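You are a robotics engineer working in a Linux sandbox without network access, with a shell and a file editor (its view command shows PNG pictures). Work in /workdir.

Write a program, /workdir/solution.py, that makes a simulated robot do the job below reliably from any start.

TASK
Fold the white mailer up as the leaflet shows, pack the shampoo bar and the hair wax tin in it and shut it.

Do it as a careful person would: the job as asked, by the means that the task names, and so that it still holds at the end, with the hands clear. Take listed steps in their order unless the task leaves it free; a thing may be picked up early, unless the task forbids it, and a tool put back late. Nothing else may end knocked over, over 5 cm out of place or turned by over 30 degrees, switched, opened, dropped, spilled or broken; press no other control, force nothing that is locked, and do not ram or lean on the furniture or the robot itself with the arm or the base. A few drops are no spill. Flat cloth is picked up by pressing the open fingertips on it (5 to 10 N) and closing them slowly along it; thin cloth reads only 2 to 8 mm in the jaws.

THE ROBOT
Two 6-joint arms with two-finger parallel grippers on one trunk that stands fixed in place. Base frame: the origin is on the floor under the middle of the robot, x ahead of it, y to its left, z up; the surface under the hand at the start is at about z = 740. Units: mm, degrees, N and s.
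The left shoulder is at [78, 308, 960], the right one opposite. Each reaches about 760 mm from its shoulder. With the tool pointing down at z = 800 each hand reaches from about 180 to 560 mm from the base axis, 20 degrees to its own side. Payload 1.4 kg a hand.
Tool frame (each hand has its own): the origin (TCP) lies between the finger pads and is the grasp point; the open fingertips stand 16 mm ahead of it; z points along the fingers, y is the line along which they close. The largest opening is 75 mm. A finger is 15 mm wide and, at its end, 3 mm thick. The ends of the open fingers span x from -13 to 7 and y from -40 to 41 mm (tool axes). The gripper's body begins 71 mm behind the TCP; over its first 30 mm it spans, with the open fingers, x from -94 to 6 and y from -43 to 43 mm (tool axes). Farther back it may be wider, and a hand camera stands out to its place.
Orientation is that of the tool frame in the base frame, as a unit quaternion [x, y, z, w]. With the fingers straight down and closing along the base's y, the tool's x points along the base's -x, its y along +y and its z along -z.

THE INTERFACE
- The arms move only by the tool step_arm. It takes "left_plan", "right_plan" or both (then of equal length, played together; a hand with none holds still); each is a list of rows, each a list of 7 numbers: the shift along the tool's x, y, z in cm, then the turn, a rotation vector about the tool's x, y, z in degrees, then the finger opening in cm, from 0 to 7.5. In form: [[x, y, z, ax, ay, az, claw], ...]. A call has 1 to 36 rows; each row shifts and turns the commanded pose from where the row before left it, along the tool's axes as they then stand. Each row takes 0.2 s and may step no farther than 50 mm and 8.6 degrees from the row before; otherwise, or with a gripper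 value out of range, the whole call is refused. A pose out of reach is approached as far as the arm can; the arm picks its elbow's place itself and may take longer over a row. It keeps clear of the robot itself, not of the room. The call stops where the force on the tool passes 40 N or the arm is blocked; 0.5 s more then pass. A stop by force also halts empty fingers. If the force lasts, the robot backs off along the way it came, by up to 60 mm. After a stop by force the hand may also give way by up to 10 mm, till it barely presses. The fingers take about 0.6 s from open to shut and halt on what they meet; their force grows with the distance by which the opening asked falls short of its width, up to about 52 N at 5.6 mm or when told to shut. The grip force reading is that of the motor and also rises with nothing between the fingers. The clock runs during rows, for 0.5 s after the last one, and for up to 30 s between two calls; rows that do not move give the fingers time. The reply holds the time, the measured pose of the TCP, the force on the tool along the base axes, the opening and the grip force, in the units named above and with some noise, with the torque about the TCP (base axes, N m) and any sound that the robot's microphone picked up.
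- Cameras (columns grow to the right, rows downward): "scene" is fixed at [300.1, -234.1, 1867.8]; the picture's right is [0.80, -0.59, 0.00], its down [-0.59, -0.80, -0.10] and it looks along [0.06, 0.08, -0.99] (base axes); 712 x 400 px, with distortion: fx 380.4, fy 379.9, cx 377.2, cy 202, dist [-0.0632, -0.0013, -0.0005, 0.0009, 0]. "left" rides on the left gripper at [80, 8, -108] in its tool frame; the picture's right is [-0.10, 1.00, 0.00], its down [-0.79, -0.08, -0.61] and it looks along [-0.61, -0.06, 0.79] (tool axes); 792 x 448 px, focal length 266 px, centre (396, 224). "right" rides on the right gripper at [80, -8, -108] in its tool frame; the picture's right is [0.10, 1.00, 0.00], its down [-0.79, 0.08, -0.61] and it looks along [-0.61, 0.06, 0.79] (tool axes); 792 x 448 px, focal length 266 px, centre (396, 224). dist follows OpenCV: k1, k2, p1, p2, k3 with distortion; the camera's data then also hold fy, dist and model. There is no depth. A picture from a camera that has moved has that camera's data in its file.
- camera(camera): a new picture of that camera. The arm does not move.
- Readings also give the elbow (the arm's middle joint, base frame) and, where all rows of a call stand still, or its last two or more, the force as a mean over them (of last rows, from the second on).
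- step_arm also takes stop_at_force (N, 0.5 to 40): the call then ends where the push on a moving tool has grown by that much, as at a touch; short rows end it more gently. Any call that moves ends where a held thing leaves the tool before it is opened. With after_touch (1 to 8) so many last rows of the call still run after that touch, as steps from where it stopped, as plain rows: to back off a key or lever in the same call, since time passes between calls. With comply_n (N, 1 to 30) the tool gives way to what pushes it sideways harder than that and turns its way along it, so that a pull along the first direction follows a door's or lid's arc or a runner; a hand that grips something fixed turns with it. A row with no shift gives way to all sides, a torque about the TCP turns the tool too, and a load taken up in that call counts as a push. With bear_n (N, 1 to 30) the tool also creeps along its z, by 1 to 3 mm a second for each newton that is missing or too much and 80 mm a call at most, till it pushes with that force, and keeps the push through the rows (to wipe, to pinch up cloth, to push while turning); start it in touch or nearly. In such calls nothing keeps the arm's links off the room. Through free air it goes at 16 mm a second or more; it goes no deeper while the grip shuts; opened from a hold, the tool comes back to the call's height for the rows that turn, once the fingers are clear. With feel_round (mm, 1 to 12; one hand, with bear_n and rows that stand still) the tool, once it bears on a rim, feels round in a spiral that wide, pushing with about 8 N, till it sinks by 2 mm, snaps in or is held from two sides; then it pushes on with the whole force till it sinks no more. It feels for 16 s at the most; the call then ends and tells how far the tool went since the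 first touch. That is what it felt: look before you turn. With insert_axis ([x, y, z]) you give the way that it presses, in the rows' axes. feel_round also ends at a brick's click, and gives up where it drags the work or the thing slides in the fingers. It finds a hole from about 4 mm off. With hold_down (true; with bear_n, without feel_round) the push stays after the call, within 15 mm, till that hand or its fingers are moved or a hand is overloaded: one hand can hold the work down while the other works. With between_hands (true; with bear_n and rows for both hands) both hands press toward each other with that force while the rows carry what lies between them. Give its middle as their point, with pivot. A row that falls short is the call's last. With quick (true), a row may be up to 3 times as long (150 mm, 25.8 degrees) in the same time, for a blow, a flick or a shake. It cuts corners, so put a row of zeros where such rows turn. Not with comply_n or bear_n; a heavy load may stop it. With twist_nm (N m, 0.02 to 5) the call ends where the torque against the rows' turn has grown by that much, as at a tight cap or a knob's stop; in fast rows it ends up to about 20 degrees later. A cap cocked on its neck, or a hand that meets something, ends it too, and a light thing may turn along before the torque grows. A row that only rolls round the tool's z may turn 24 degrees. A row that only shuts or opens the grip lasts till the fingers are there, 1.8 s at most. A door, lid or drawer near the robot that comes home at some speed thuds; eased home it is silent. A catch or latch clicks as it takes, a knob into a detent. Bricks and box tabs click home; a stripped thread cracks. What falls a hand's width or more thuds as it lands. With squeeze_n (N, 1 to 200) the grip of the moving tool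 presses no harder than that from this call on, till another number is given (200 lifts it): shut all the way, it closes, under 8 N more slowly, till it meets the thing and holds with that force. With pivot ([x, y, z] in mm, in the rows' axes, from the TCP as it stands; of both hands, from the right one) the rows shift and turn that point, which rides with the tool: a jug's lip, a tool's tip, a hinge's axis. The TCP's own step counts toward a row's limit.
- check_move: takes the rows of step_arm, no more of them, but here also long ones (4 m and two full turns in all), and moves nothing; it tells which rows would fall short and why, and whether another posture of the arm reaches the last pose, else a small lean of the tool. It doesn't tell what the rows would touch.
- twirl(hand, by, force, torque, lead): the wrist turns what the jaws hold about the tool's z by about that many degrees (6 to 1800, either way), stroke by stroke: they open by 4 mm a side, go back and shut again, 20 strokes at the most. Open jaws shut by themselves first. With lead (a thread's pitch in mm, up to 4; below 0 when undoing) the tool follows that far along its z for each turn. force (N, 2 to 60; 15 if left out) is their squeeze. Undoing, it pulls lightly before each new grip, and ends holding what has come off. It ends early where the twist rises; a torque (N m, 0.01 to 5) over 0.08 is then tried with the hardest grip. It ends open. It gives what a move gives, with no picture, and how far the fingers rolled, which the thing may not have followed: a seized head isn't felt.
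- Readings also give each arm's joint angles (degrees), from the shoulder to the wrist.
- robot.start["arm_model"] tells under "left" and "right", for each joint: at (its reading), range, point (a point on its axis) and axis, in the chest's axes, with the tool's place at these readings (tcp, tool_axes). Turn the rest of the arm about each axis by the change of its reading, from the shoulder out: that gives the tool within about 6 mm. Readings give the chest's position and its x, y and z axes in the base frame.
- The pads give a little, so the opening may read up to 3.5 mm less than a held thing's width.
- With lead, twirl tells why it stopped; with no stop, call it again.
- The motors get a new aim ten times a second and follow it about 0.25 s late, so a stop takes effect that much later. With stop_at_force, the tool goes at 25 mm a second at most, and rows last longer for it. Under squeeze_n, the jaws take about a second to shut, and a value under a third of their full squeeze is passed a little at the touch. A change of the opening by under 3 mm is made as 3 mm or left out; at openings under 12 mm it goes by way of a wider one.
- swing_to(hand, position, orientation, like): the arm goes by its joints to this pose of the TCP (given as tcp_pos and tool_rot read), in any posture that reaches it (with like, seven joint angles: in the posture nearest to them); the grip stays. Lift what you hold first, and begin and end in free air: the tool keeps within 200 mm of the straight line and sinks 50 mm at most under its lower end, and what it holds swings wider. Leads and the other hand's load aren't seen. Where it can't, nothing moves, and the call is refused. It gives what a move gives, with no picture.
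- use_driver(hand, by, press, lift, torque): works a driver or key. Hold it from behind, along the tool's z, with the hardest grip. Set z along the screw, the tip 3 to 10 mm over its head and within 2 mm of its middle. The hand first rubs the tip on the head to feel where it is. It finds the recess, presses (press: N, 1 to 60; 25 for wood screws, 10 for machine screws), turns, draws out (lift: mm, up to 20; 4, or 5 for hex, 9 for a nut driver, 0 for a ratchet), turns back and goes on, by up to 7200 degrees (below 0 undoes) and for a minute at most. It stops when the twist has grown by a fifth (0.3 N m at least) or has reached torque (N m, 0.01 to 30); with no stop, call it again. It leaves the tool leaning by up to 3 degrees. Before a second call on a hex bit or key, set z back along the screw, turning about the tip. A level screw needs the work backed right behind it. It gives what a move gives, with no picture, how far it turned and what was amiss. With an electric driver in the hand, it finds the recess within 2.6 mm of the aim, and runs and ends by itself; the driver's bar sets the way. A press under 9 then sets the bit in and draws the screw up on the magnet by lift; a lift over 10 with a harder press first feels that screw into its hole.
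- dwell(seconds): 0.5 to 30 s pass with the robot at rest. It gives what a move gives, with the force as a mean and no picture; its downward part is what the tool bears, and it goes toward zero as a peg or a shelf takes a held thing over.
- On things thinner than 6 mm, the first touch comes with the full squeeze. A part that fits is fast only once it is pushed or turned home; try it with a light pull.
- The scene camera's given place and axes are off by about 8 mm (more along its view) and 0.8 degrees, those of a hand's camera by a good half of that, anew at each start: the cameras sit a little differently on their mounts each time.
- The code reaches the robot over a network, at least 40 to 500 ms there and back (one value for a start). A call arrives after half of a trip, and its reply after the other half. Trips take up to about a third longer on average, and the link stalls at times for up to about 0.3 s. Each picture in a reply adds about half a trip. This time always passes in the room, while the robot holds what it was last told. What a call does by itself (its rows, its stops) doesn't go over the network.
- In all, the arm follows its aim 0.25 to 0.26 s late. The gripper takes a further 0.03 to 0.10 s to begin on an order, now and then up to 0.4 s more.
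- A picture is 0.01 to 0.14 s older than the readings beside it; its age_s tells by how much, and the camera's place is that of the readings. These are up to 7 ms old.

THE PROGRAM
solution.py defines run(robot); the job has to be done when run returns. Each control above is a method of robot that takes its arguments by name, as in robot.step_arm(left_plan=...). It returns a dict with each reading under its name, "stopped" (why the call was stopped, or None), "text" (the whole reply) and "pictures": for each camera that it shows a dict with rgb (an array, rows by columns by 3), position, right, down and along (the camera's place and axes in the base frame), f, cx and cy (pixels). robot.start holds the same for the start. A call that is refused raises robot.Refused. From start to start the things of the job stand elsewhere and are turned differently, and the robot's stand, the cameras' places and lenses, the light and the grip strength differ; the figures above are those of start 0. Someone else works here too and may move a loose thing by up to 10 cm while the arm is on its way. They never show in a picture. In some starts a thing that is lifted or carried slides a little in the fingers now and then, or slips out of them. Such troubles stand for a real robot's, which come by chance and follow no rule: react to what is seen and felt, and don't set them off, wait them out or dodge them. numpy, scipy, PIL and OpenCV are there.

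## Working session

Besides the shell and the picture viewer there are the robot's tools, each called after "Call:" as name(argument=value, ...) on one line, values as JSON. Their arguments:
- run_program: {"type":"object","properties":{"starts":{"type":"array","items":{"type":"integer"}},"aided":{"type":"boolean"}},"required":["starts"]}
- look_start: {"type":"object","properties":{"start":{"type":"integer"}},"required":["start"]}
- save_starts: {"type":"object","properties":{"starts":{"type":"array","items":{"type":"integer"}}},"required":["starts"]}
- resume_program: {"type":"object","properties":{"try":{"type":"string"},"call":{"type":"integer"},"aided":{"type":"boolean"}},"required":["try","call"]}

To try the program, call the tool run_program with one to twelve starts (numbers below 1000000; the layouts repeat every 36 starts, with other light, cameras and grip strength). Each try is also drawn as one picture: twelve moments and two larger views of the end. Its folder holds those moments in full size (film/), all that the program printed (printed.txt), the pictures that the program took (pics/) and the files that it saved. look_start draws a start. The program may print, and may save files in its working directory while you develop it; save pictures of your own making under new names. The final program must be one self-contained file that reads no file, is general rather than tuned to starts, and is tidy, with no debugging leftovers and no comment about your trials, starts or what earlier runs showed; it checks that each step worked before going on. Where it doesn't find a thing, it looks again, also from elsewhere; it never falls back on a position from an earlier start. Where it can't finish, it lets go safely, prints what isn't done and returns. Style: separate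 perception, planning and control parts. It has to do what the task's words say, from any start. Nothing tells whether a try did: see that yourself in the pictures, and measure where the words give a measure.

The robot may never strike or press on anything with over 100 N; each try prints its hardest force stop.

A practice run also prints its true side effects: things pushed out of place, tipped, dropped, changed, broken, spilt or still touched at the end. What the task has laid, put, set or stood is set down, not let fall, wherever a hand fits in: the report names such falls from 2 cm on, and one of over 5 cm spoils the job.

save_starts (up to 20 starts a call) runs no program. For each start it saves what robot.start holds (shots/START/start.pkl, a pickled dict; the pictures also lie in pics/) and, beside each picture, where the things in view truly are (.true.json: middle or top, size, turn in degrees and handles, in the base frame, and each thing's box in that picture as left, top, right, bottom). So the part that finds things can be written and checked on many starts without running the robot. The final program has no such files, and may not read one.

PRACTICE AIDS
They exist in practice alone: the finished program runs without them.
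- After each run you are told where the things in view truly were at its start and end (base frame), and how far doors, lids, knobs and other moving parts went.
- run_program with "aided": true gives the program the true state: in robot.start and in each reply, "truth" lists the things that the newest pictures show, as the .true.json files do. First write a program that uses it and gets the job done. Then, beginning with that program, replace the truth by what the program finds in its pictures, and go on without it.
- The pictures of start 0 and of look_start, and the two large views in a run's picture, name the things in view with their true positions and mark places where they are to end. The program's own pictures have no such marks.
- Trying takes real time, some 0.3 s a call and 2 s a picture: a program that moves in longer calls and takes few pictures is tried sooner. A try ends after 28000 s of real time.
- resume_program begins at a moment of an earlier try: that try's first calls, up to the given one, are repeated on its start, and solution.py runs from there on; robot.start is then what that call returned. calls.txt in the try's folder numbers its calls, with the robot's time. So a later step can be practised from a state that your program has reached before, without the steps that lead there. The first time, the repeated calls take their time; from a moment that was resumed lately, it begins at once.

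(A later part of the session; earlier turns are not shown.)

```bash
cd /workdir && ls -la dev tmp | head -120 && cat mk.sh lg.sh lg2.sh && wc -l dev/*.py
```

```text
dev:
total 184
drwxr-xr-x 2 agent agent  4096 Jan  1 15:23 .
drwxr-xr-x 9 agent agent  4096 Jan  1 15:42 ..
-rw-r--r-- 1 agent agent  9312 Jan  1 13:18 a_geom.py
-rw-r--r-- 1 agent agent 16559 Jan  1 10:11 b_percept.py
-rw-r--r-- 1 agent agent  6487 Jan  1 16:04 c_plan.py
-rw-r--r-- 1 agent agent 10717 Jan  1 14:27 d_control.py
-rw-r--r-- 1 agent agent  1860 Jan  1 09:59 dbg.py
-rw-r--r-- 1 agent agent  5358 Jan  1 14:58 dry.py
-rw-r--r-- 1 agent agent    21 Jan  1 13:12 e0.py
-rw-r--r-- 1 agent agent  1102 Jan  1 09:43 e1.py
-rw-r--r-- 1 agent agent  1305 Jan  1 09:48 e2.py
-rw-r--r-- 1 agent agent  1387 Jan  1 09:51 e3.py
-rw-r--r-- 1 agent agent   946 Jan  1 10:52 e4.py
-rw-r--r-- 1 agent agent   230 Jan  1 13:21 e5.py
-rw-r--r-- 1 agent agent  1130 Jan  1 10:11 e6.py
-rw-r--r-- 1 agent agent   206 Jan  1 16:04 e7.py
-rw-r--r-- 1 agent agent  1163 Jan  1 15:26 e8.py
-rw-r--r-- 1 agent agent 12679 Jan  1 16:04 e_job.py
-rw-r--r-- 1 agent agent  2864 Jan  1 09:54 fit0.py
-rw-r--r-- 1 agent agent    18 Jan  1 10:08 head.py
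-rw-r--r-- 1 agent agent  1927 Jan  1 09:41 kin.py
-rw-r--r-- 1 agent agent  2059 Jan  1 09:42 lib0.py
-rw-r--r-- 1 agent agent  1198 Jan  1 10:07 mo.py
-rw-r--r-- 1 agent agent  5686 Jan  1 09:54 model.py
-rw-r--r-- 1 agent agent   898 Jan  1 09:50 mont.py
-rw-r--r-- 1 agent agent  3745 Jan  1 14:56 srch.py
-rw-r--r-- 1 agent agent   113 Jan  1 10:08 tail.py
-rw-r--r-- 1 agent agent   944 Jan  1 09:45 viz.py
-rw-r--r-- 1 agent agent  8547 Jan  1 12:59 y_dev.py
-rw-r--r-- 1 agent agent   859 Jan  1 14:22 z_dev.py

tmp:
total 12636
drwxr-xr-x 2 agent agent    4096 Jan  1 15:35 .
drwxr-xr-x 9 agent agent    4096 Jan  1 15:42 ..
-rw-r--r-- 1 agent agent 2254089 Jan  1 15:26 a.png
-rw-r--r-- 1 agent agent 2928808 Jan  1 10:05 all0.png
-rw-r--r-- 1 agent agent 2887357 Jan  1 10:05 all1.png
-rw-r--r-- 1 agent agent 2856409 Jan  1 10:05 all2.png
-rw-r--r-- 1 agent agent    1020 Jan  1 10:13 an.py
-rw-r--r-- 1 agent agent     825 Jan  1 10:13 an2.py
-rw-r--r-- 1 agent agent     710 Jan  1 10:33 an3.py
-rw-r--r-- 1 agent agent     857 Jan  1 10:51 an4.py
-rw-r--r-- 1 agent agent 1819552 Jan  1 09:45 b.png
-rw-r--r-- 1 agent agent  114721 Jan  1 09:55 cal.pkl
-rw-r--r-- 1 agent agent      96 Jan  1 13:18 d1.py
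-rw-r--r-- 1 agent agent     190 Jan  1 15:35 d2.py
-rw-r--r-- 1 agent agent     992 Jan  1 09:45 poses.npy
-rw-r--r-- 1 agent agent     812 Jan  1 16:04 s1.py
-rw-r--r-- 1 agent agent    1720 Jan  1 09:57 t.py
-rw-r--r-- 1 agent agent    2366 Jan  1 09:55 t2.py
-rw-r--r-- 1 agent agent    2645 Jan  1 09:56 t3.py
-rw-r--r-- 1 agent agent    1132 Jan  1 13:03 wr.py
-rw-r--r-- 1 agent agent     957 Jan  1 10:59 z.py
#!/bin/sh
cd /workdir; cat dev/head.py dev/a_geom.py dev/b_percept.py dev/c_plan.py dev/d_control.py dev/e_job.py dev/dbg.py dev/y_dev.py dev/z_dev.py "$@" dev/tail.py > solution.py; python3 -m py_compile solution.py
#!/bin/sh
d=$(ls -d /workdir/runs/* | tail -1); [ -n "$1" ] && d=$(ls -d /workdir/runs/$1* | tail -1)
sed 's/frontear/fe/g; s/backear/be/g; s/\.0,/,/g' $d/log.txt; tail -5 $d/printed.txt
#!/bin/sh
./lg.sh $1 | grep -v "^  glance\|^right\|^chest\|^left" | sed -E "s/ (${2:-XX})=[-0-9]*//g"; d=$(ls -d /workdir/runs/* | tail -1); grep -i -n "click\|sound\|hear" $d/texts.txt | head
  247 dev/a_geom.py
  334 dev/b_percept.py
  150 dev/c_plan.py
  224 dev/d_control.py
   32 dev/dbg.py
   86 dev/dry.py
    1 dev/e0.py
   22 dev/e1.py
   28 dev/e2.py
   27 dev/e3.py
   15 dev/e4.py
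    7 dev/e5.py
   16 dev/e6.py
    6 dev/e7.py
   16 dev/e8.py
  216 dev/e_job.py
   56 dev/fit0.py
    1 dev/head.py
   47 dev/kin.py
   43 dev/lib0.py
   22 dev/mo.py
  123 dev/model.py
   18 dev/mont.py
   63 dev/srch.py
    2 dev/tail.py
   18 dev/viz.py
  153 dev/y_dev.py
   22 dev/z_dev.py
 1995 total
```

```bash
cd /workdir && cat dev/a_geom.py
```

```text
"""Folds a roll-end mailer from its flat blank, packs two things in it and shuts it, with two arms."""
import cv2
import numpy as np
from scipy.spatial.transform import Rotation

HANDS = ('left', 'right')
SIDE = {'left': 1, 'right': -1}
X, Y, UP = np.eye(3)
TIP = np.array([3.0, 0.0, 16.0])


# ---------------------------------------------------------------- geometry

def unit(v):
    v = np.asarray(v, float)
    return v / np.linalg.norm(v)


def rotv(v):
    """Rotation matrix of a rotation vector (radians)."""
    x, y, z = v
    a = np.sqrt(x * x + y * y + z * z)
    if a < 1e-12:
        return np.eye(3)
    K = np.array([[0, -z, y], [z, 0, -x], [-y, x, 0]]) / a
    return np.eye(3) + np.sin(a) * K + (1 - np.cos(a)) * K @ K


def logr(R):
    """Rotation vector (radians) of a rotation matrix."""
    v = np.array([R[2, 1] - R[1, 2], R[0, 2] - R[2, 0], R[1, 0] - R[0, 1]]) / 2
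    s, c = np.linalg.norm(v), (np.trace(R) - 1) / 2
    if c < -0.9:
        return Rotation.from_matrix(R).as_rotvec()
    return v * (np.arctan2(s, c) / s if s > 1e-9 else 1.0)


def turn(axis, degrees):
    return rotv(unit(axis) * np.radians(degrees))


def frame(z, x):
    """Axes with z as given and x as near to the given one as can be."""
    z = unit(z)
    x = np.asarray(x, float)
    x = unit(x - z * (x @ z))
    return np.column_stack([x, np.cross(z, x), z])


def hom(R=None, t=None):
    T = np.eye(4)
    if R is not None:
        T[:3, :3] = R
    if t is not None:
        T[:3, 3] = t
    return T


def about(axis, degrees, point):
    """The turn about an axis through a point."""
    R = turn(axis, degrees)
    return hom(R, point - R @ point)


def inv(T):
    return hom(T[:3, :3].T, -T[:3, :3].T @ T[:3, 3])


def apply(T, X):
    return np.asarray(X, float) @ T[:3, :3].T + T[:3, 3]


def blend(A, B, u):
    """The pose at the fraction u of the way from A to B."""
    return hom(A[:3, :3] @ rotv(u * logr(A[:3, :3].T @ B[:3, :3])), A[:3, 3] + u * (B[:3, 3] - A[:3, 3]))


def apart(A, B):
    """Distance (mm) and angle (degrees) between two poses."""
    return np.linalg.norm(A[:3, 3] - B[:3, 3]), np.degrees(np.linalg.norm(logr(A[:3, :3].T @ B[:3, :3])))


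def wrap(degrees):
    return (degrees + 180) % 360 - 180


def inside(outline, xy):
    """Which of the points lie in the polygon."""
    P = np.asarray(outline, float)
    Q = np.roll(P, -1, 0)
    x, y = xy[..., 0, None], xy[..., 1, None]
    dy = np.where(Q[:, 1] == P[:, 1], 1e-9, Q[:, 1] - P[:, 1])
    crossed = ((P[:, 1] > y) != (Q[:, 1] > y)) & (x < P[:, 0] + (y - P[:, 1]) * (Q[:, 0] - P[:, 0]) / dy)
    return crossed.sum(-1) % 2 == 1


# ---------------------------------------------------------------- the mailer
# Its frame: origin in the middle of the floor panel, x to its right, y toward the lid, z up.

CARD = 3.0
TABLE = 740.0


def mirror(points):
    return [(-x, y) for x, y in points][::-1]


def arc(cx, cy, r, first, last, n=5):
    return [(cx + r * np.cos(a), cy + r * np.sin(a)) for a in np.radians(np.linspace(first, last, n))]


def panel_table():
    """name -> (parent, a point of its crease, direction away from the crease, outline), on the flat blank."""
    tuck = [(67.5, 212)] + arc(50.5, 248.7, 17, 0, 90)
    ear = [(80, 54.8), (124, 54.8), (127.3, 58), (127.3, 95.3), (103, 108.7), (80, 110.5)]
    table = {
        'floor': (None, (0, 0), (0, 1), [(83.2, -51.5), (83.2, 51.5), (-83.2, 51.5), (-83.2, -51.5)]),
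        'front': ('floor', (0, -51.5), (0, -1),
                  [(-80, -51.5), (-80, -112)] + arc(0, -112, 9.5, 180, 0) + [(80, -112), (80, -51.5)]),
        'back': ('floor', (0, 51.5), (0, 1), [(80, 51.5), (80, 112.5), (-80, 112.5), (-80, 51.5)]),
        'lid': ('back', (0, 112.5), (0, 1), [(72.1, 112.5), (72.1, 212), (-72.1, 212), (-72.1, 112.5)]),
        'tuck': ('lid', (0, 212), (0, 1), tuck + mirror(tuck)),
    }
    sides = {
        'outer': ('floor', 83.2, [(83.2, -53), (144.3, -53), (144.3, 53), (83.2, 53)]),
        'top': ('outer', 144.3, [(144.3, -49), (151.1, -49), (151.1, 49), (144.3, 49)]),
        'inner': ('top', 151.1, [(151.1, -49), (209.8, -46), (209.8, 46), (151.1, 49)]),
        'backear': ('back', 80, ear),
        'frontear': ('front', 80, [(x, -y) for x, y in ear][::-1]),
        'wing': ('lid', 72.1, [(72.1, 114.5), (85, 117.8), (97, 124.5), (110, 137.5), (123.5, 156),
                               (123.5, 187.5), (72.1, 204)]),
    }
    for tag, s in (('R', 1), ('L', -1)):
        for name, (parent, x, outline) in sides.items():
            table[name + tag] = (parent + tag if parent in sides else parent, (s * x, 0), (s, 0),
                                 outline if s > 0 else mirror(outline))
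    return table


PANELS = panel_table()
NAMES = list(PANELS)
FOLDS = NAMES[1:]


def panel_poses(angles):
    """Pose of each panel in the mailer's frame, for crease angles in degrees."""
    poses = {'floor': np.eye(4)}
    for name in FOLDS:
        parent, point, out, _ = PANELS[name]
        R = turn((out[1], -out[0], 0), angles.get(name, 0))
        c = np.array([*point, 0.0])
        poses[name] = poses[parent] @ hom(R, c - R @ c)
    return poses


def carried_by(name):
    """The panel and all that hang on it."""
    return [name] + [m for child in FOLDS if PANELS[child][0] == name for m in carried_by(child)]


# ---------------------------------------------------------------- the arms

def slab(x0, x1, y0, y1, z):
    return [(x, y, z) for x in (x0, x1) for y in (y0, y1)]


def hand_hulls(hand, opening):
    """Corners of convex pieces that make up a hand, in its tool frame."""
    cuts = [slab(-1, 7, 0, 1.6, 16), slab(-21, 7, 0, 6, -10), slab(-40, 7, 0, 16, -32),
            slab(-62, 7, 0, 23, -47), slab(-90, 7, 0, 23, -53), slab(-90, 7, 0, 23, -70)]
    hulls = [(np.array(a + b) + [0, opening / 2, 0]) * [1, s, 1] for s in (1, -1) for a, b in zip(cuts, cuts[1:])]
    hulls.append(np.array(slab(-94, 7, -43, 43, -62) + slab(-94, 7, -43, 43, -95)))
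    hulls.append(np.array([(x, y, z) for x, y in arc(-44, 0, 33, 0, 315, 8) for z in (-95, -200)]))
    y = 8 if hand == 'left' else -8
    hulls.append(np.array(slab(-15, 80, y - 7, y + 7, -112) + slab(-15, 80, y - 7, y + 7, -128)))
    hulls.append(np.array(slab(72, 104, y - 15, y + 15, -102) + slab(72, 104, y - 15, y + 15, -134)))
    return [h.astype(float) for h in hulls]


def camera_mount(hand):
    s = 1 if hand == 'left' else -1
    return hom(frame([-0.6092, -0.0596 * s, 0.7908], [-0.0974 * s, 0.9952, 0]), [79.8, 7.8 * s, -108.2])


class Chain:
    """Kinematics of one arm; angles in radians, without the joint that does not move."""
    MOVING = [0, 1, 3, 4, 5, 6]

    def __init__(self, start, hand):
        model = start['arm_model'][hand]
        chest = np.array(start['chest position'], float)
        self.at = np.radians(model['at'])[self.MOVING]
        self.limits = np.radians(model['range'])[self.MOVING]
        self.points = np.array(model['point'])[self.MOVING] + chest
        self.axes = np.array([unit(a) for a in np.array(model['axis'])[self.MOVING]])
        x, _, z = model['tool_axes']
        self.tool = hom(frame(z, x), np.array(model['tcp']) + chest)

    def links(self, q):
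        """Pose of the tool, and a point and the direction of each joint's axis."""
        R, t = np.eye(3), np.zeros(3)
        points, axes = np.empty((6, 3)), np.empty((6, 3))
        for i in range(6):
            points[i], axes[i] = R @ self.points[i] + t, R @ self.axes[i]
            R = R @ rotv(self.axes[i] * (q[i] - self.at[i]))
            t = points[i] - R @ self.points[i]
        return hom(R, t) @ self.tool, points, axes

    def forward(self, q):
        return self.links(q)[0]

    def jacobian(self, q):
        T, points, axes = self.links(q)
        return np.vstack([np.cross(axes, T[:3, 3] - points).T, axes.T])

    def solve(self, goal, q, steps=40):
        """Joint angles for a pose, from a guess, and what is left of the error (mm)."""
        for _ in range(steps):
            T, points, axes = self.links(q)
            e = np.r_[goal[:3, 3] - T[:3, 3], 200 * logr(goal[:3, :3] @ T[:3, :3].T)]
            if e @ e < 0.01:
                break
            J = np.vstack([np.cross(axes, T[:3, 3] - points).T, 200 * axes.T])
            dq = np.linalg.solve(J.T @ J + 25 * np.eye(6), J.T @ e)
            q = np.clip(q + dq * min(1, 0.3 / np.abs(dq).max()), *self.limits.T)
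        return q, np.linalg.norm(e)

    def rods(self, q):
        """Wrist and forearm as rods with round ends: both ends and the radius."""
        _, points, axes = self.links(q)
        motor = points[4] + 15 * axes[4]
        return [(points[4], motor + 10 * axes[4], 36), (motor, points[3], 32), (points[3], points[2], 36)]

    def margin(self, q):
        """Degrees that are left to the nearest joint limit."""
        return np.degrees(min((q - self.limits[:, 0]).min(), (self.limits[:, 1] - q).min()))


class Reading:
    """What a reply tells about one arm."""

    def __init__(self, reply, hand):
        self.pose = hom(Rotation.from_quat(reply[hand + '_tool_rot']).as_matrix(), reply[hand + '_tcp_pos'])
        self.q = np.radians(reply[hand + '_joint angles'])[Chain.MOVING]
        self.opening = float(reply[hand + '_gripper_width'])
        self.force = np.array(reply[hand + '_force'], float)
```

```bash
cd /workdir && cat dev/c_plan.py dev/d_control.py
```

```text
# ---------------------------------------------------------------- planning
# Aims are made in the mailer's frame, with z counted from the table.

class Aim:
    """Where a hand is to be, how wide, and the load that it is to put on what it touches (N, N mm at the TCP)."""

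    def __init__(self, pose, opening, load=None):
        self.pose, self.opening = pose, opening
        self.load = np.zeros(6) if load is None else load

    def toward(self, other, u):
        return Aim(blend(self.pose, other.pose, u), self.opening + u * (other.opening - self.opening),
                   self.load + u * (other.load - self.load))

    def shifted(self, by):
        return Aim(hom(t=by) @ self.pose, self.opening, self.load)

    def backed(self, distance):
        """Drawn back along the fingers, without load."""
        return Aim(self.pose @ hom(t=[0, 0, -distance]), self.opening)

    def opened(self, opening):
        return Aim(self.pose, opening, self.load)

    def pushing(self, force, tip=TIP):
        return Aim(self.pose, self.opening, np.r_[force, np.cross(self.pose[:3, :3] @ tip, force)])

    def within(self, T):
        """This aim, given in the frame T, in the frame that T is given in."""
        return Aim(T @ self.pose, self.opening, (self.load.reshape(2, 3) @ T[:3, :3].T).ravel())


def tip_at(R, point, opening=0.0, tip=TIP):
    """The aim that puts a point of the hand, turned by R, at a place."""
    return Aim(hom(R, np.asarray(point, float) - R @ np.asarray(tip, float)), opening)


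def leaning(toward, degrees):
    """Direction of fingers that point down and lean with their tips toward a level direction."""
    a = np.radians(degrees)
    return unit([*toward[:2], 0]) * np.sin(a) - UP * np.cos(a)


def hand_axes(toward, degrees, camera):
    """Tool axes for fingers that lean with their tips toward a level direction, the camera on the given side."""
    return frame(leaning(toward, degrees), camera)


def from_side(out, lean, swing=0.0, roll=0.0):
    """Tool axes for a hand that leans out to a side with its camera below, then swung toward the lid and rolled."""
    return turn(UP, out[0] * swing) @ hand_axes(-out, lean, out) @ turn(UP, out[0] * roll)


def finger_tip(R, opening, side):
    """The end of the finger that lies toward a side, in the tool frame."""
    return TIP + [0, np.copysign(opening / 2, R[:, 1] @ side), 0]


def on_panel(name, point, angles):
    """Where a point of the flat blank (z from the card's middle) comes to lie, with z from the table."""
    return apply(panel_poses(angles)[name], point) + UP * CARD / 2


def panel_axes(name, angles):
    """The directions away from a panel's crease and out of its inner face."""
    R = panel_poses(angles)[name][:3, :3]
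    return R @ [*PANELS[name][2], 0], R[:, 2]


def level_pose(x, y, yaw):
    return hom(turn(UP, yaw), [x, y, TABLE])


class Stroke:
    """The way of a fingertip that pushes a panel round its crease from outside."""
    STANDOFF = 3.0

    def __init__(self, panel, radius, offset, axes, angles):
        """The tip is 'radius' from the crease and 'offset' along it; 'axes' gives the tool's for each angle."""
        self.panel, self.radius, self.axes, self.angles = panel, radius, axes, dict(angles)
        _, point, out, _ = PANELS[panel]
        self.hinge = np.array([*point, 0.0]) + offset * np.abs([out[1], out[0], 0])
        self.point = self.hinge + radius * np.array([*out, 0]) - UP * self.STANDOFF

    def state(self, angle):
        return {**self.angles, self.panel: angle}

    def aim(self, angle, moment=0.0):
        state = self.state(angle)
        aim = tip_at(self.axes(angle), on_panel(self.panel, self.point, state))
        return aim.pushing(panel_axes(self.panel, state)[1] * moment / self.radius)

    def aims(self, first, last, first_moment=0.0, last_moment=0.0):
        n = int(abs(last - first) / 8) + 2
        return [self.aim(*v) for v in np.linspace([first, first_moment], [last, last_moment], n)[1:]]

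    def angle_at(self, tip):
        """The panel's angle when the fingertip is at this place."""
        out, normal = panel_axes(self.panel, self.state(90))
        arm = tip - on_panel(self.panel, self.hinge, self.angles)
        return 90 + np.degrees(np.arctan2(arm @ normal, arm @ out) + self.STANDOFF / self.radius)


BLANK_MIDDLE = np.array([0.0, 50.0, 0.0])


def blank_between(now, goal, u):
    """The mailer's frame part way to a goal, turning about the middle of the blank."""
    return blend(now @ hom(t=BLANK_MIDDLE), goal @ hom(t=BLANK_MIDDLE), u) @ hom(t=-BLANK_MIDDLE)


def reachable(chain, hand, pose, q):
    """Joint angles for a pose, or None where it is near a joint's end or the robot's beam."""
    q, short = chain.solve(pose, q)
    points = np.vstack([apply(pose, h) for h in hand_hulls(hand, 0)[-3:]])
    if short > 1 or chain.margin(q) < 10 or ((points[:, 0] < 195) & (points[:, 2] < 960)).any():
        return None
    return q


def rest_posture(chain, pose):
    """Joint angles from which to search for those of a pose with the fingers more or less down."""
    out = pose[:2, 3] - chain.points[0, :2]
    q = np.radians([0, 30, 90, 60, 90, 0])
    q[0] = -np.arctan2(out[1], out[0]) * np.sign(-chain.axes[0, 2])
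    spin = logr(chain.forward(q)[:3, :3].T @ pose[:3, :3])[2]
    q[5] = np.clip(-spin, *chain.limits[5])
    return q


def plan_drag(chains, now, goal, on_table):
    """Hand and grip, on an outer wall, that take the flat blank farthest to a goal, and the part of the way."""
    options = []
    for hand, chain in chains.items():
        for x in (114, -114):
            for camera in (X, -X):
                for lean in (0, 15, -15, 30, -30):
                    grip = tip_at(hand_axes(X, lean, camera), [x, 0, CARD], 70)
                    above = now @ grip.shifted(60 * UP).pose
                    q, done, room = reachable(chain, hand, above, rest_posture(chain, above)), -1, 30
                    for u in np.linspace(0, 1, 13):
                        T = blank_between(now, goal, u)
                        if q is None or not on_table(apply(T, [[x, -45, 0], [x, 45, 0]])):
                            break
                        q = reachable(chain, hand, T @ grip.pose, q)
                        if q is not None:
                            done, room = u, min(room, chain.margin(q))
                    options.append((done + (room - abs(lean) / 2) / 300, done, hand, grip))
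    return max(options, key=lambda o: o[0])[1:]

# ---------------------------------------------------------------- control

class Arm:
    """One arm's command, and what has been learnt about how its soft, sticky joints follow it."""
    STIFFNESS = 1000 * np.array([80, 80, 80, 11, 11.5, 10])
    CENTRE = np.array([350.0, 0.0, 800.0])
    FRICTION, SAG = slice(6, 12), slice(12, 18)
    SAG_SIGMA = np.radians(0.15)

    def __init__(self, chain):
        self.chain = chain
        self.x = np.r_[np.zeros(6), np.radians([0.25] * 6), np.zeros(6)]
        self.P = np.diag(np.r_[np.zeros(6), np.radians([0.07] * 6), [self.SAG_SIGMA] * 6] ** 2)
        self.command = self.q = self.way = self.aim = None

    def start_over(self, reading, aim):
        """Takes the place where the hand stands as its command, which is then known only roughly."""
        self.command, self.q, self.way, self.aim = reading.pose, reading.q, np.zeros(6), aim
        spread = np.linalg.inv(self.lever(reading.pose)) @ self.chain.jacobian(reading.q) * np.radians(0.45)
        self.P[:6] = self.P[:, :6] = 0
        self.P[:6, :6] = spread @ spread.T

    def lever(self, pose):
        """How a small shift and turn about CENTRE moves a pose."""
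        A = np.eye(6)
        A[:3, 3:] = np.cross(np.eye(3), pose[:3, 3] - self.CENTRE).T
        return A

    def command_for(self, pose, q, way, load):
        """What to ask of the joints so that they come to a pose, moving the given way and under a load."""
        lead = way * self.x[self.FRICTION] - self.x[self.SAG] + self.chain.jacobian(q).T @ load / self.STIFFNESS
        return self.chain.forward(q + lead) @ inv(self.chain.forward(q)) @ pose

    def advance(self, aim, command, q, way):
        keep = np.exp(-np.degrees(np.abs(q - self.q).max()) / 40)
        self.x[self.SAG] *= keep
        self.P[self.SAG] *= keep
        self.P[:, self.SAG] *= keep
        self.P[self.SAG, self.SAG] += (1 - keep ** 2) * self.SAG_SIGMA ** 2 * np.eye(6)
        self.aim, self.command, self.q, self.way = aim, command, q, way

    def learn(self, reading):
        """Learns from where the free hand has come to rest."""
        J = self.chain.jacobian(reading.q)
        H = np.hstack([self.lever(reading.pose), -J * self.way, J])
        off = np.r_[reading.pose[:3, 3] - self.command[:3, 3], logr(reading.pose[:3, :3] @ self.command[:3, :3].T)]
        residual = off - H @ self.x
        noise = np.radians(0.08 + 0.15 * (1 - np.abs(self.way)))
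        S = H @ self.P @ H.T + (J * noise ** 2) @ J.T + np.diag([0.02] * 3 + [1e-6] * 3)
        if residual @ np.linalg.solve(S, residual) > 60:
            return
        gain = self.P @ H.T @ np.linalg.inv(S)
        self.x += gain @ residual
        self.P -= gain @ H @ self.P
        R = rotv(self.x[3:6])
        self.command = hom(R, self.x[:3] + self.CENTRE - R @ self.CENTRE) @ self.command
        self.x[:6] = 0


class Rig:
    """The arms and cameras, moved and read in true poses."""

    def __init__(self, robot):
        self.robot = robot
        self.chains = {h: Chain(robot.start, h) for h in HANDS}
        self.belief = Belief(self.chains)
        self.arms = {h: Arm(self.chains[h]) for h in HANDS}
        self.take(robot.start)
        for hand in HANDS:
            self.arms[hand].start_over(self.readings[hand], Aim(self.tool(hand), self.readings[hand].opening))

    def take(self, reply):
        self.readings = {h: Reading(reply, h) for h in HANDS}

    def tool(self, hand):
        """Where the hand is."""
        return self.belief.tool(hand, self.readings[hand].pose, self.readings[hand].q)

    def aim(self, hand):
        return self.arms[hand].aim

    def look(self, camera):
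        return View(camera, self.robot.camera(camera=camera)['pictures'][camera], self.readings)

    def next_row(self, hand, last, aim):
        """The row that leads on to an aim, and the state after it: aim, command, joint angles, their way."""
        _, command, q, way = last
        pose, q_new, _ = self.belief.reading_for(hand, aim.pose, q)
        way = np.clip(way + np.degrees(q_new - q) / 0.1, -1, 1)
        D = inv(command) @ self.arms[hand].command_for(pose, q_new, way, aim.load)
        spin = logr(D[:3, :3])
        spin *= min(1, np.radians(8.5) / (np.linalg.norm(spin) + 1e-12))
        shift = D[:3, 3] * min(1, 49 / (np.linalg.norm(D[:3, 3]) + 1e-12))
        row = [float(v) for v in (*shift / 10, *np.degrees(spin), np.clip(aim.opening, 0, 75) / 10)]
        return row, (aim, command @ hom(rotv(spin), shift), q_new, way)

    def rows(self, paths, step, swing):
        """Cuts paths of equal length into short steps: for each hand a list of rows with the states after them."""
        rows = {h: [(None, (a.aim, a.command, a.q, a.way))] for h, a in self.arms.items() if h in paths}
        for goals in zip(*paths.values()):
            legs = {h: (rows[h][-1][1][0], goal) for h, goal in zip(paths, goals)}
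            n = 1
            for begin, goal in legs.values():
                far, turned = apart(begin.pose, goal.pose)
                n = max(n, far / step, turned / swing, np.abs(goal.load - begin.load)[:3].max() / 1.5)
            n = int(np.ceil(n))
            for h, (begin, goal) in legs.items():
                for i in range(n):
                    rows[h].append(self.next_row(h, rows[h][-1][1], begin.toward(goal, (i + 1) / n)))
        return {h: r[1:] for h, r in rows.items()}

    def play(self, paths, step=20.0, swing=6.0, rest=0, free=False, **options):
        """Takes the hands through lists of aims of equal length; tells whether they got through."""
        rows = self.rows(paths, step, swing)
        for r in rows.values():
            r += [([0.0] * 6 + r[-1][0][6:], r[-1][1])] * (rest + free)
        for i in range(0, len(next(iter(rows.values()))), 36):
            part = {h: r[i:i + 36] for h, r in rows.items()}
            reply = self.robot.step_arm(**{h + '_plan': [row for row, _ in r] for h, r in part.items()}, **options)
            self.take(reply)
            for h, r in part.items():
                self.arms[h].advance(*r[-1][1])
            if reply['stopped'] or 'short' in reply['text']:
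                for h in rows:
                    self.arms[h].start_over(self.readings[h], Aim(self.tool(h), self.aim(h).opening))
                return False
        if free:
            for h in rows:
                self.arms[h].learn(self.readings[h])
        return True

    def move(self, hand, *aims, **options):
        return self.play({hand: aims}, **options)

    def place(self, hand, *aims, within=1.0, **options):
        """Moves a free hand, and corrects it till its fingertips are that near (mm) to the last aim."""
        through = self.move(hand, *aims, free=True, **options)
        for _ in range(3):
            if not through or np.linalg.norm(apply(self.tool(hand), TIP) - apply(aims[-1].pose, TIP)) < within:
                break
            self.arms[hand].q = self.readings[hand].q
            through = self.move(hand, aims[-1], free=True)
        return through

    def compliance(self, hand, direction, tip=TIP):
        """How far (mm) a point of the hand gives for each newton along a direction."""
        wrench = self.aim(hand).pushing(direction, tip).load
        torques = self.chains[hand].jacobian(self.arms[hand].q).T @ wrench
        return torques @ (torques / Arm.STIFFNESS)


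class Bench:
    """Handling of the mailer, in its own frame."""

    def __init__(self, rig):
        self.rig, self.belief = rig, rig.belief

    def frame(self):
        x, y, _, _, _, yaw = self.belief.x[Belief.BOX]
        return level_pose(x, y, np.degrees(yaw))

    def axis(self, direction):
        """The level axis of the mailer that is nearest to a direction of the base frame."""
        local = self.frame()[:3, :3].T @ direction
        return max((X, -X, Y, -Y), key=lambda a: a @ local)

    def aim(self, hand):
        return self.rig.aim(hand).within(inv(self.frame()))

    def tip(self, hand, tip=TIP):
        return apply(inv(self.frame()) @ self.rig.tool(hand), tip)

    def move(self, hand, *aims, **options):
        return self.rig.move(hand, *[a.within(self.frame()) for a in aims], **options)

    def place(self, hand, *aims, **options):
        return self.rig.place(hand, *[a.within(self.frame()) for a in aims], **options)

    def park(self, *hands):
        self.rig.play({h: [Aim(hom(frame(-UP, -X), [330, SIDE[h] * 340, 920]), self.rig.aim(h).opening)]
                       for h in hands}, step=40, swing=8, free=True)

    def hold(self, hand, R, point, *via, force=20.0):
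        """Presses the shut fingers on the floor panel."""
        touch = tip_at(R, [*point, CARD])
        self.place(hand, *via, touch.shifted(12 * UP))
        self.move(hand, touch.pushing(-3 * UP), touch.pushing(-force * UP), step=4)

    def let_go(self, hand, *via):
        eased = self.aim(hand).backed(0)
        self.move(hand, eased, eased.shifted(12 * UP), step=6)
        self.move(hand, *via, free=True)

    def bend(self, hand, stroke, first, peak, moment, first_moment=0.0):
        """Pushes a panel round till the fingertip tells that it is at the peak; returns that angle and the moment."""
        self.move(hand, *stroke.aims(first, peak, first_moment, moment), step=8)
        for _ in range(6):
            angle = stroke.angle_at(self.tip(hand))
            if angle > peak - 1.5 or moment > 15 * stroke.radius:
                break
            push = self.frame()[:3, :3] @ panel_axes(stroke.panel, stroke.state(peak))[1]
            force = 0.8 * np.radians(peak - angle) * stroke.radius / self.rig.compliance(hand, push)
            moment += np.clip(force, 0.5, 2.5) * stroke.radius
            self.move(hand, stroke.aim(peak, moment))
        return stroke.angle_at(self.tip(hand)), moment

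    def drag(self, goal, on_table):
        """Slides the flat blank toward a goal with two fingertips; tells whether any grip would do it."""
        now = self.frame()
        done, hand, grip = plan_drag(self.rig.chains, now, goal, on_table)
        if done <= 0:
            return False
        self.place(hand, grip.shifted(70 * UP), grip.shifted(12 * UP), step=30, within=3)
        pressed = grip.pushing(-7 * UP)
        self.move(hand, grip.pushing(-2 * UP), pressed, step=4)
        held = inv(self.rig.tool(hand)) @ now
        path = [pressed.within(blank_between(now, goal, u)) for u in np.linspace(0, done, 13)[1:]]
        self.rig.move(hand, *path, step=10, swing=4)
        T = self.rig.tool(hand) @ held
        self.belief.place_box(T[0, 3], T[1, 3], np.degrees(np.arctan2(T[1, 0], T[0, 0])), 8, 4)
        self.let_go(hand, grip.shifted(90 * UP))
        self.park(hand)
        return True
```

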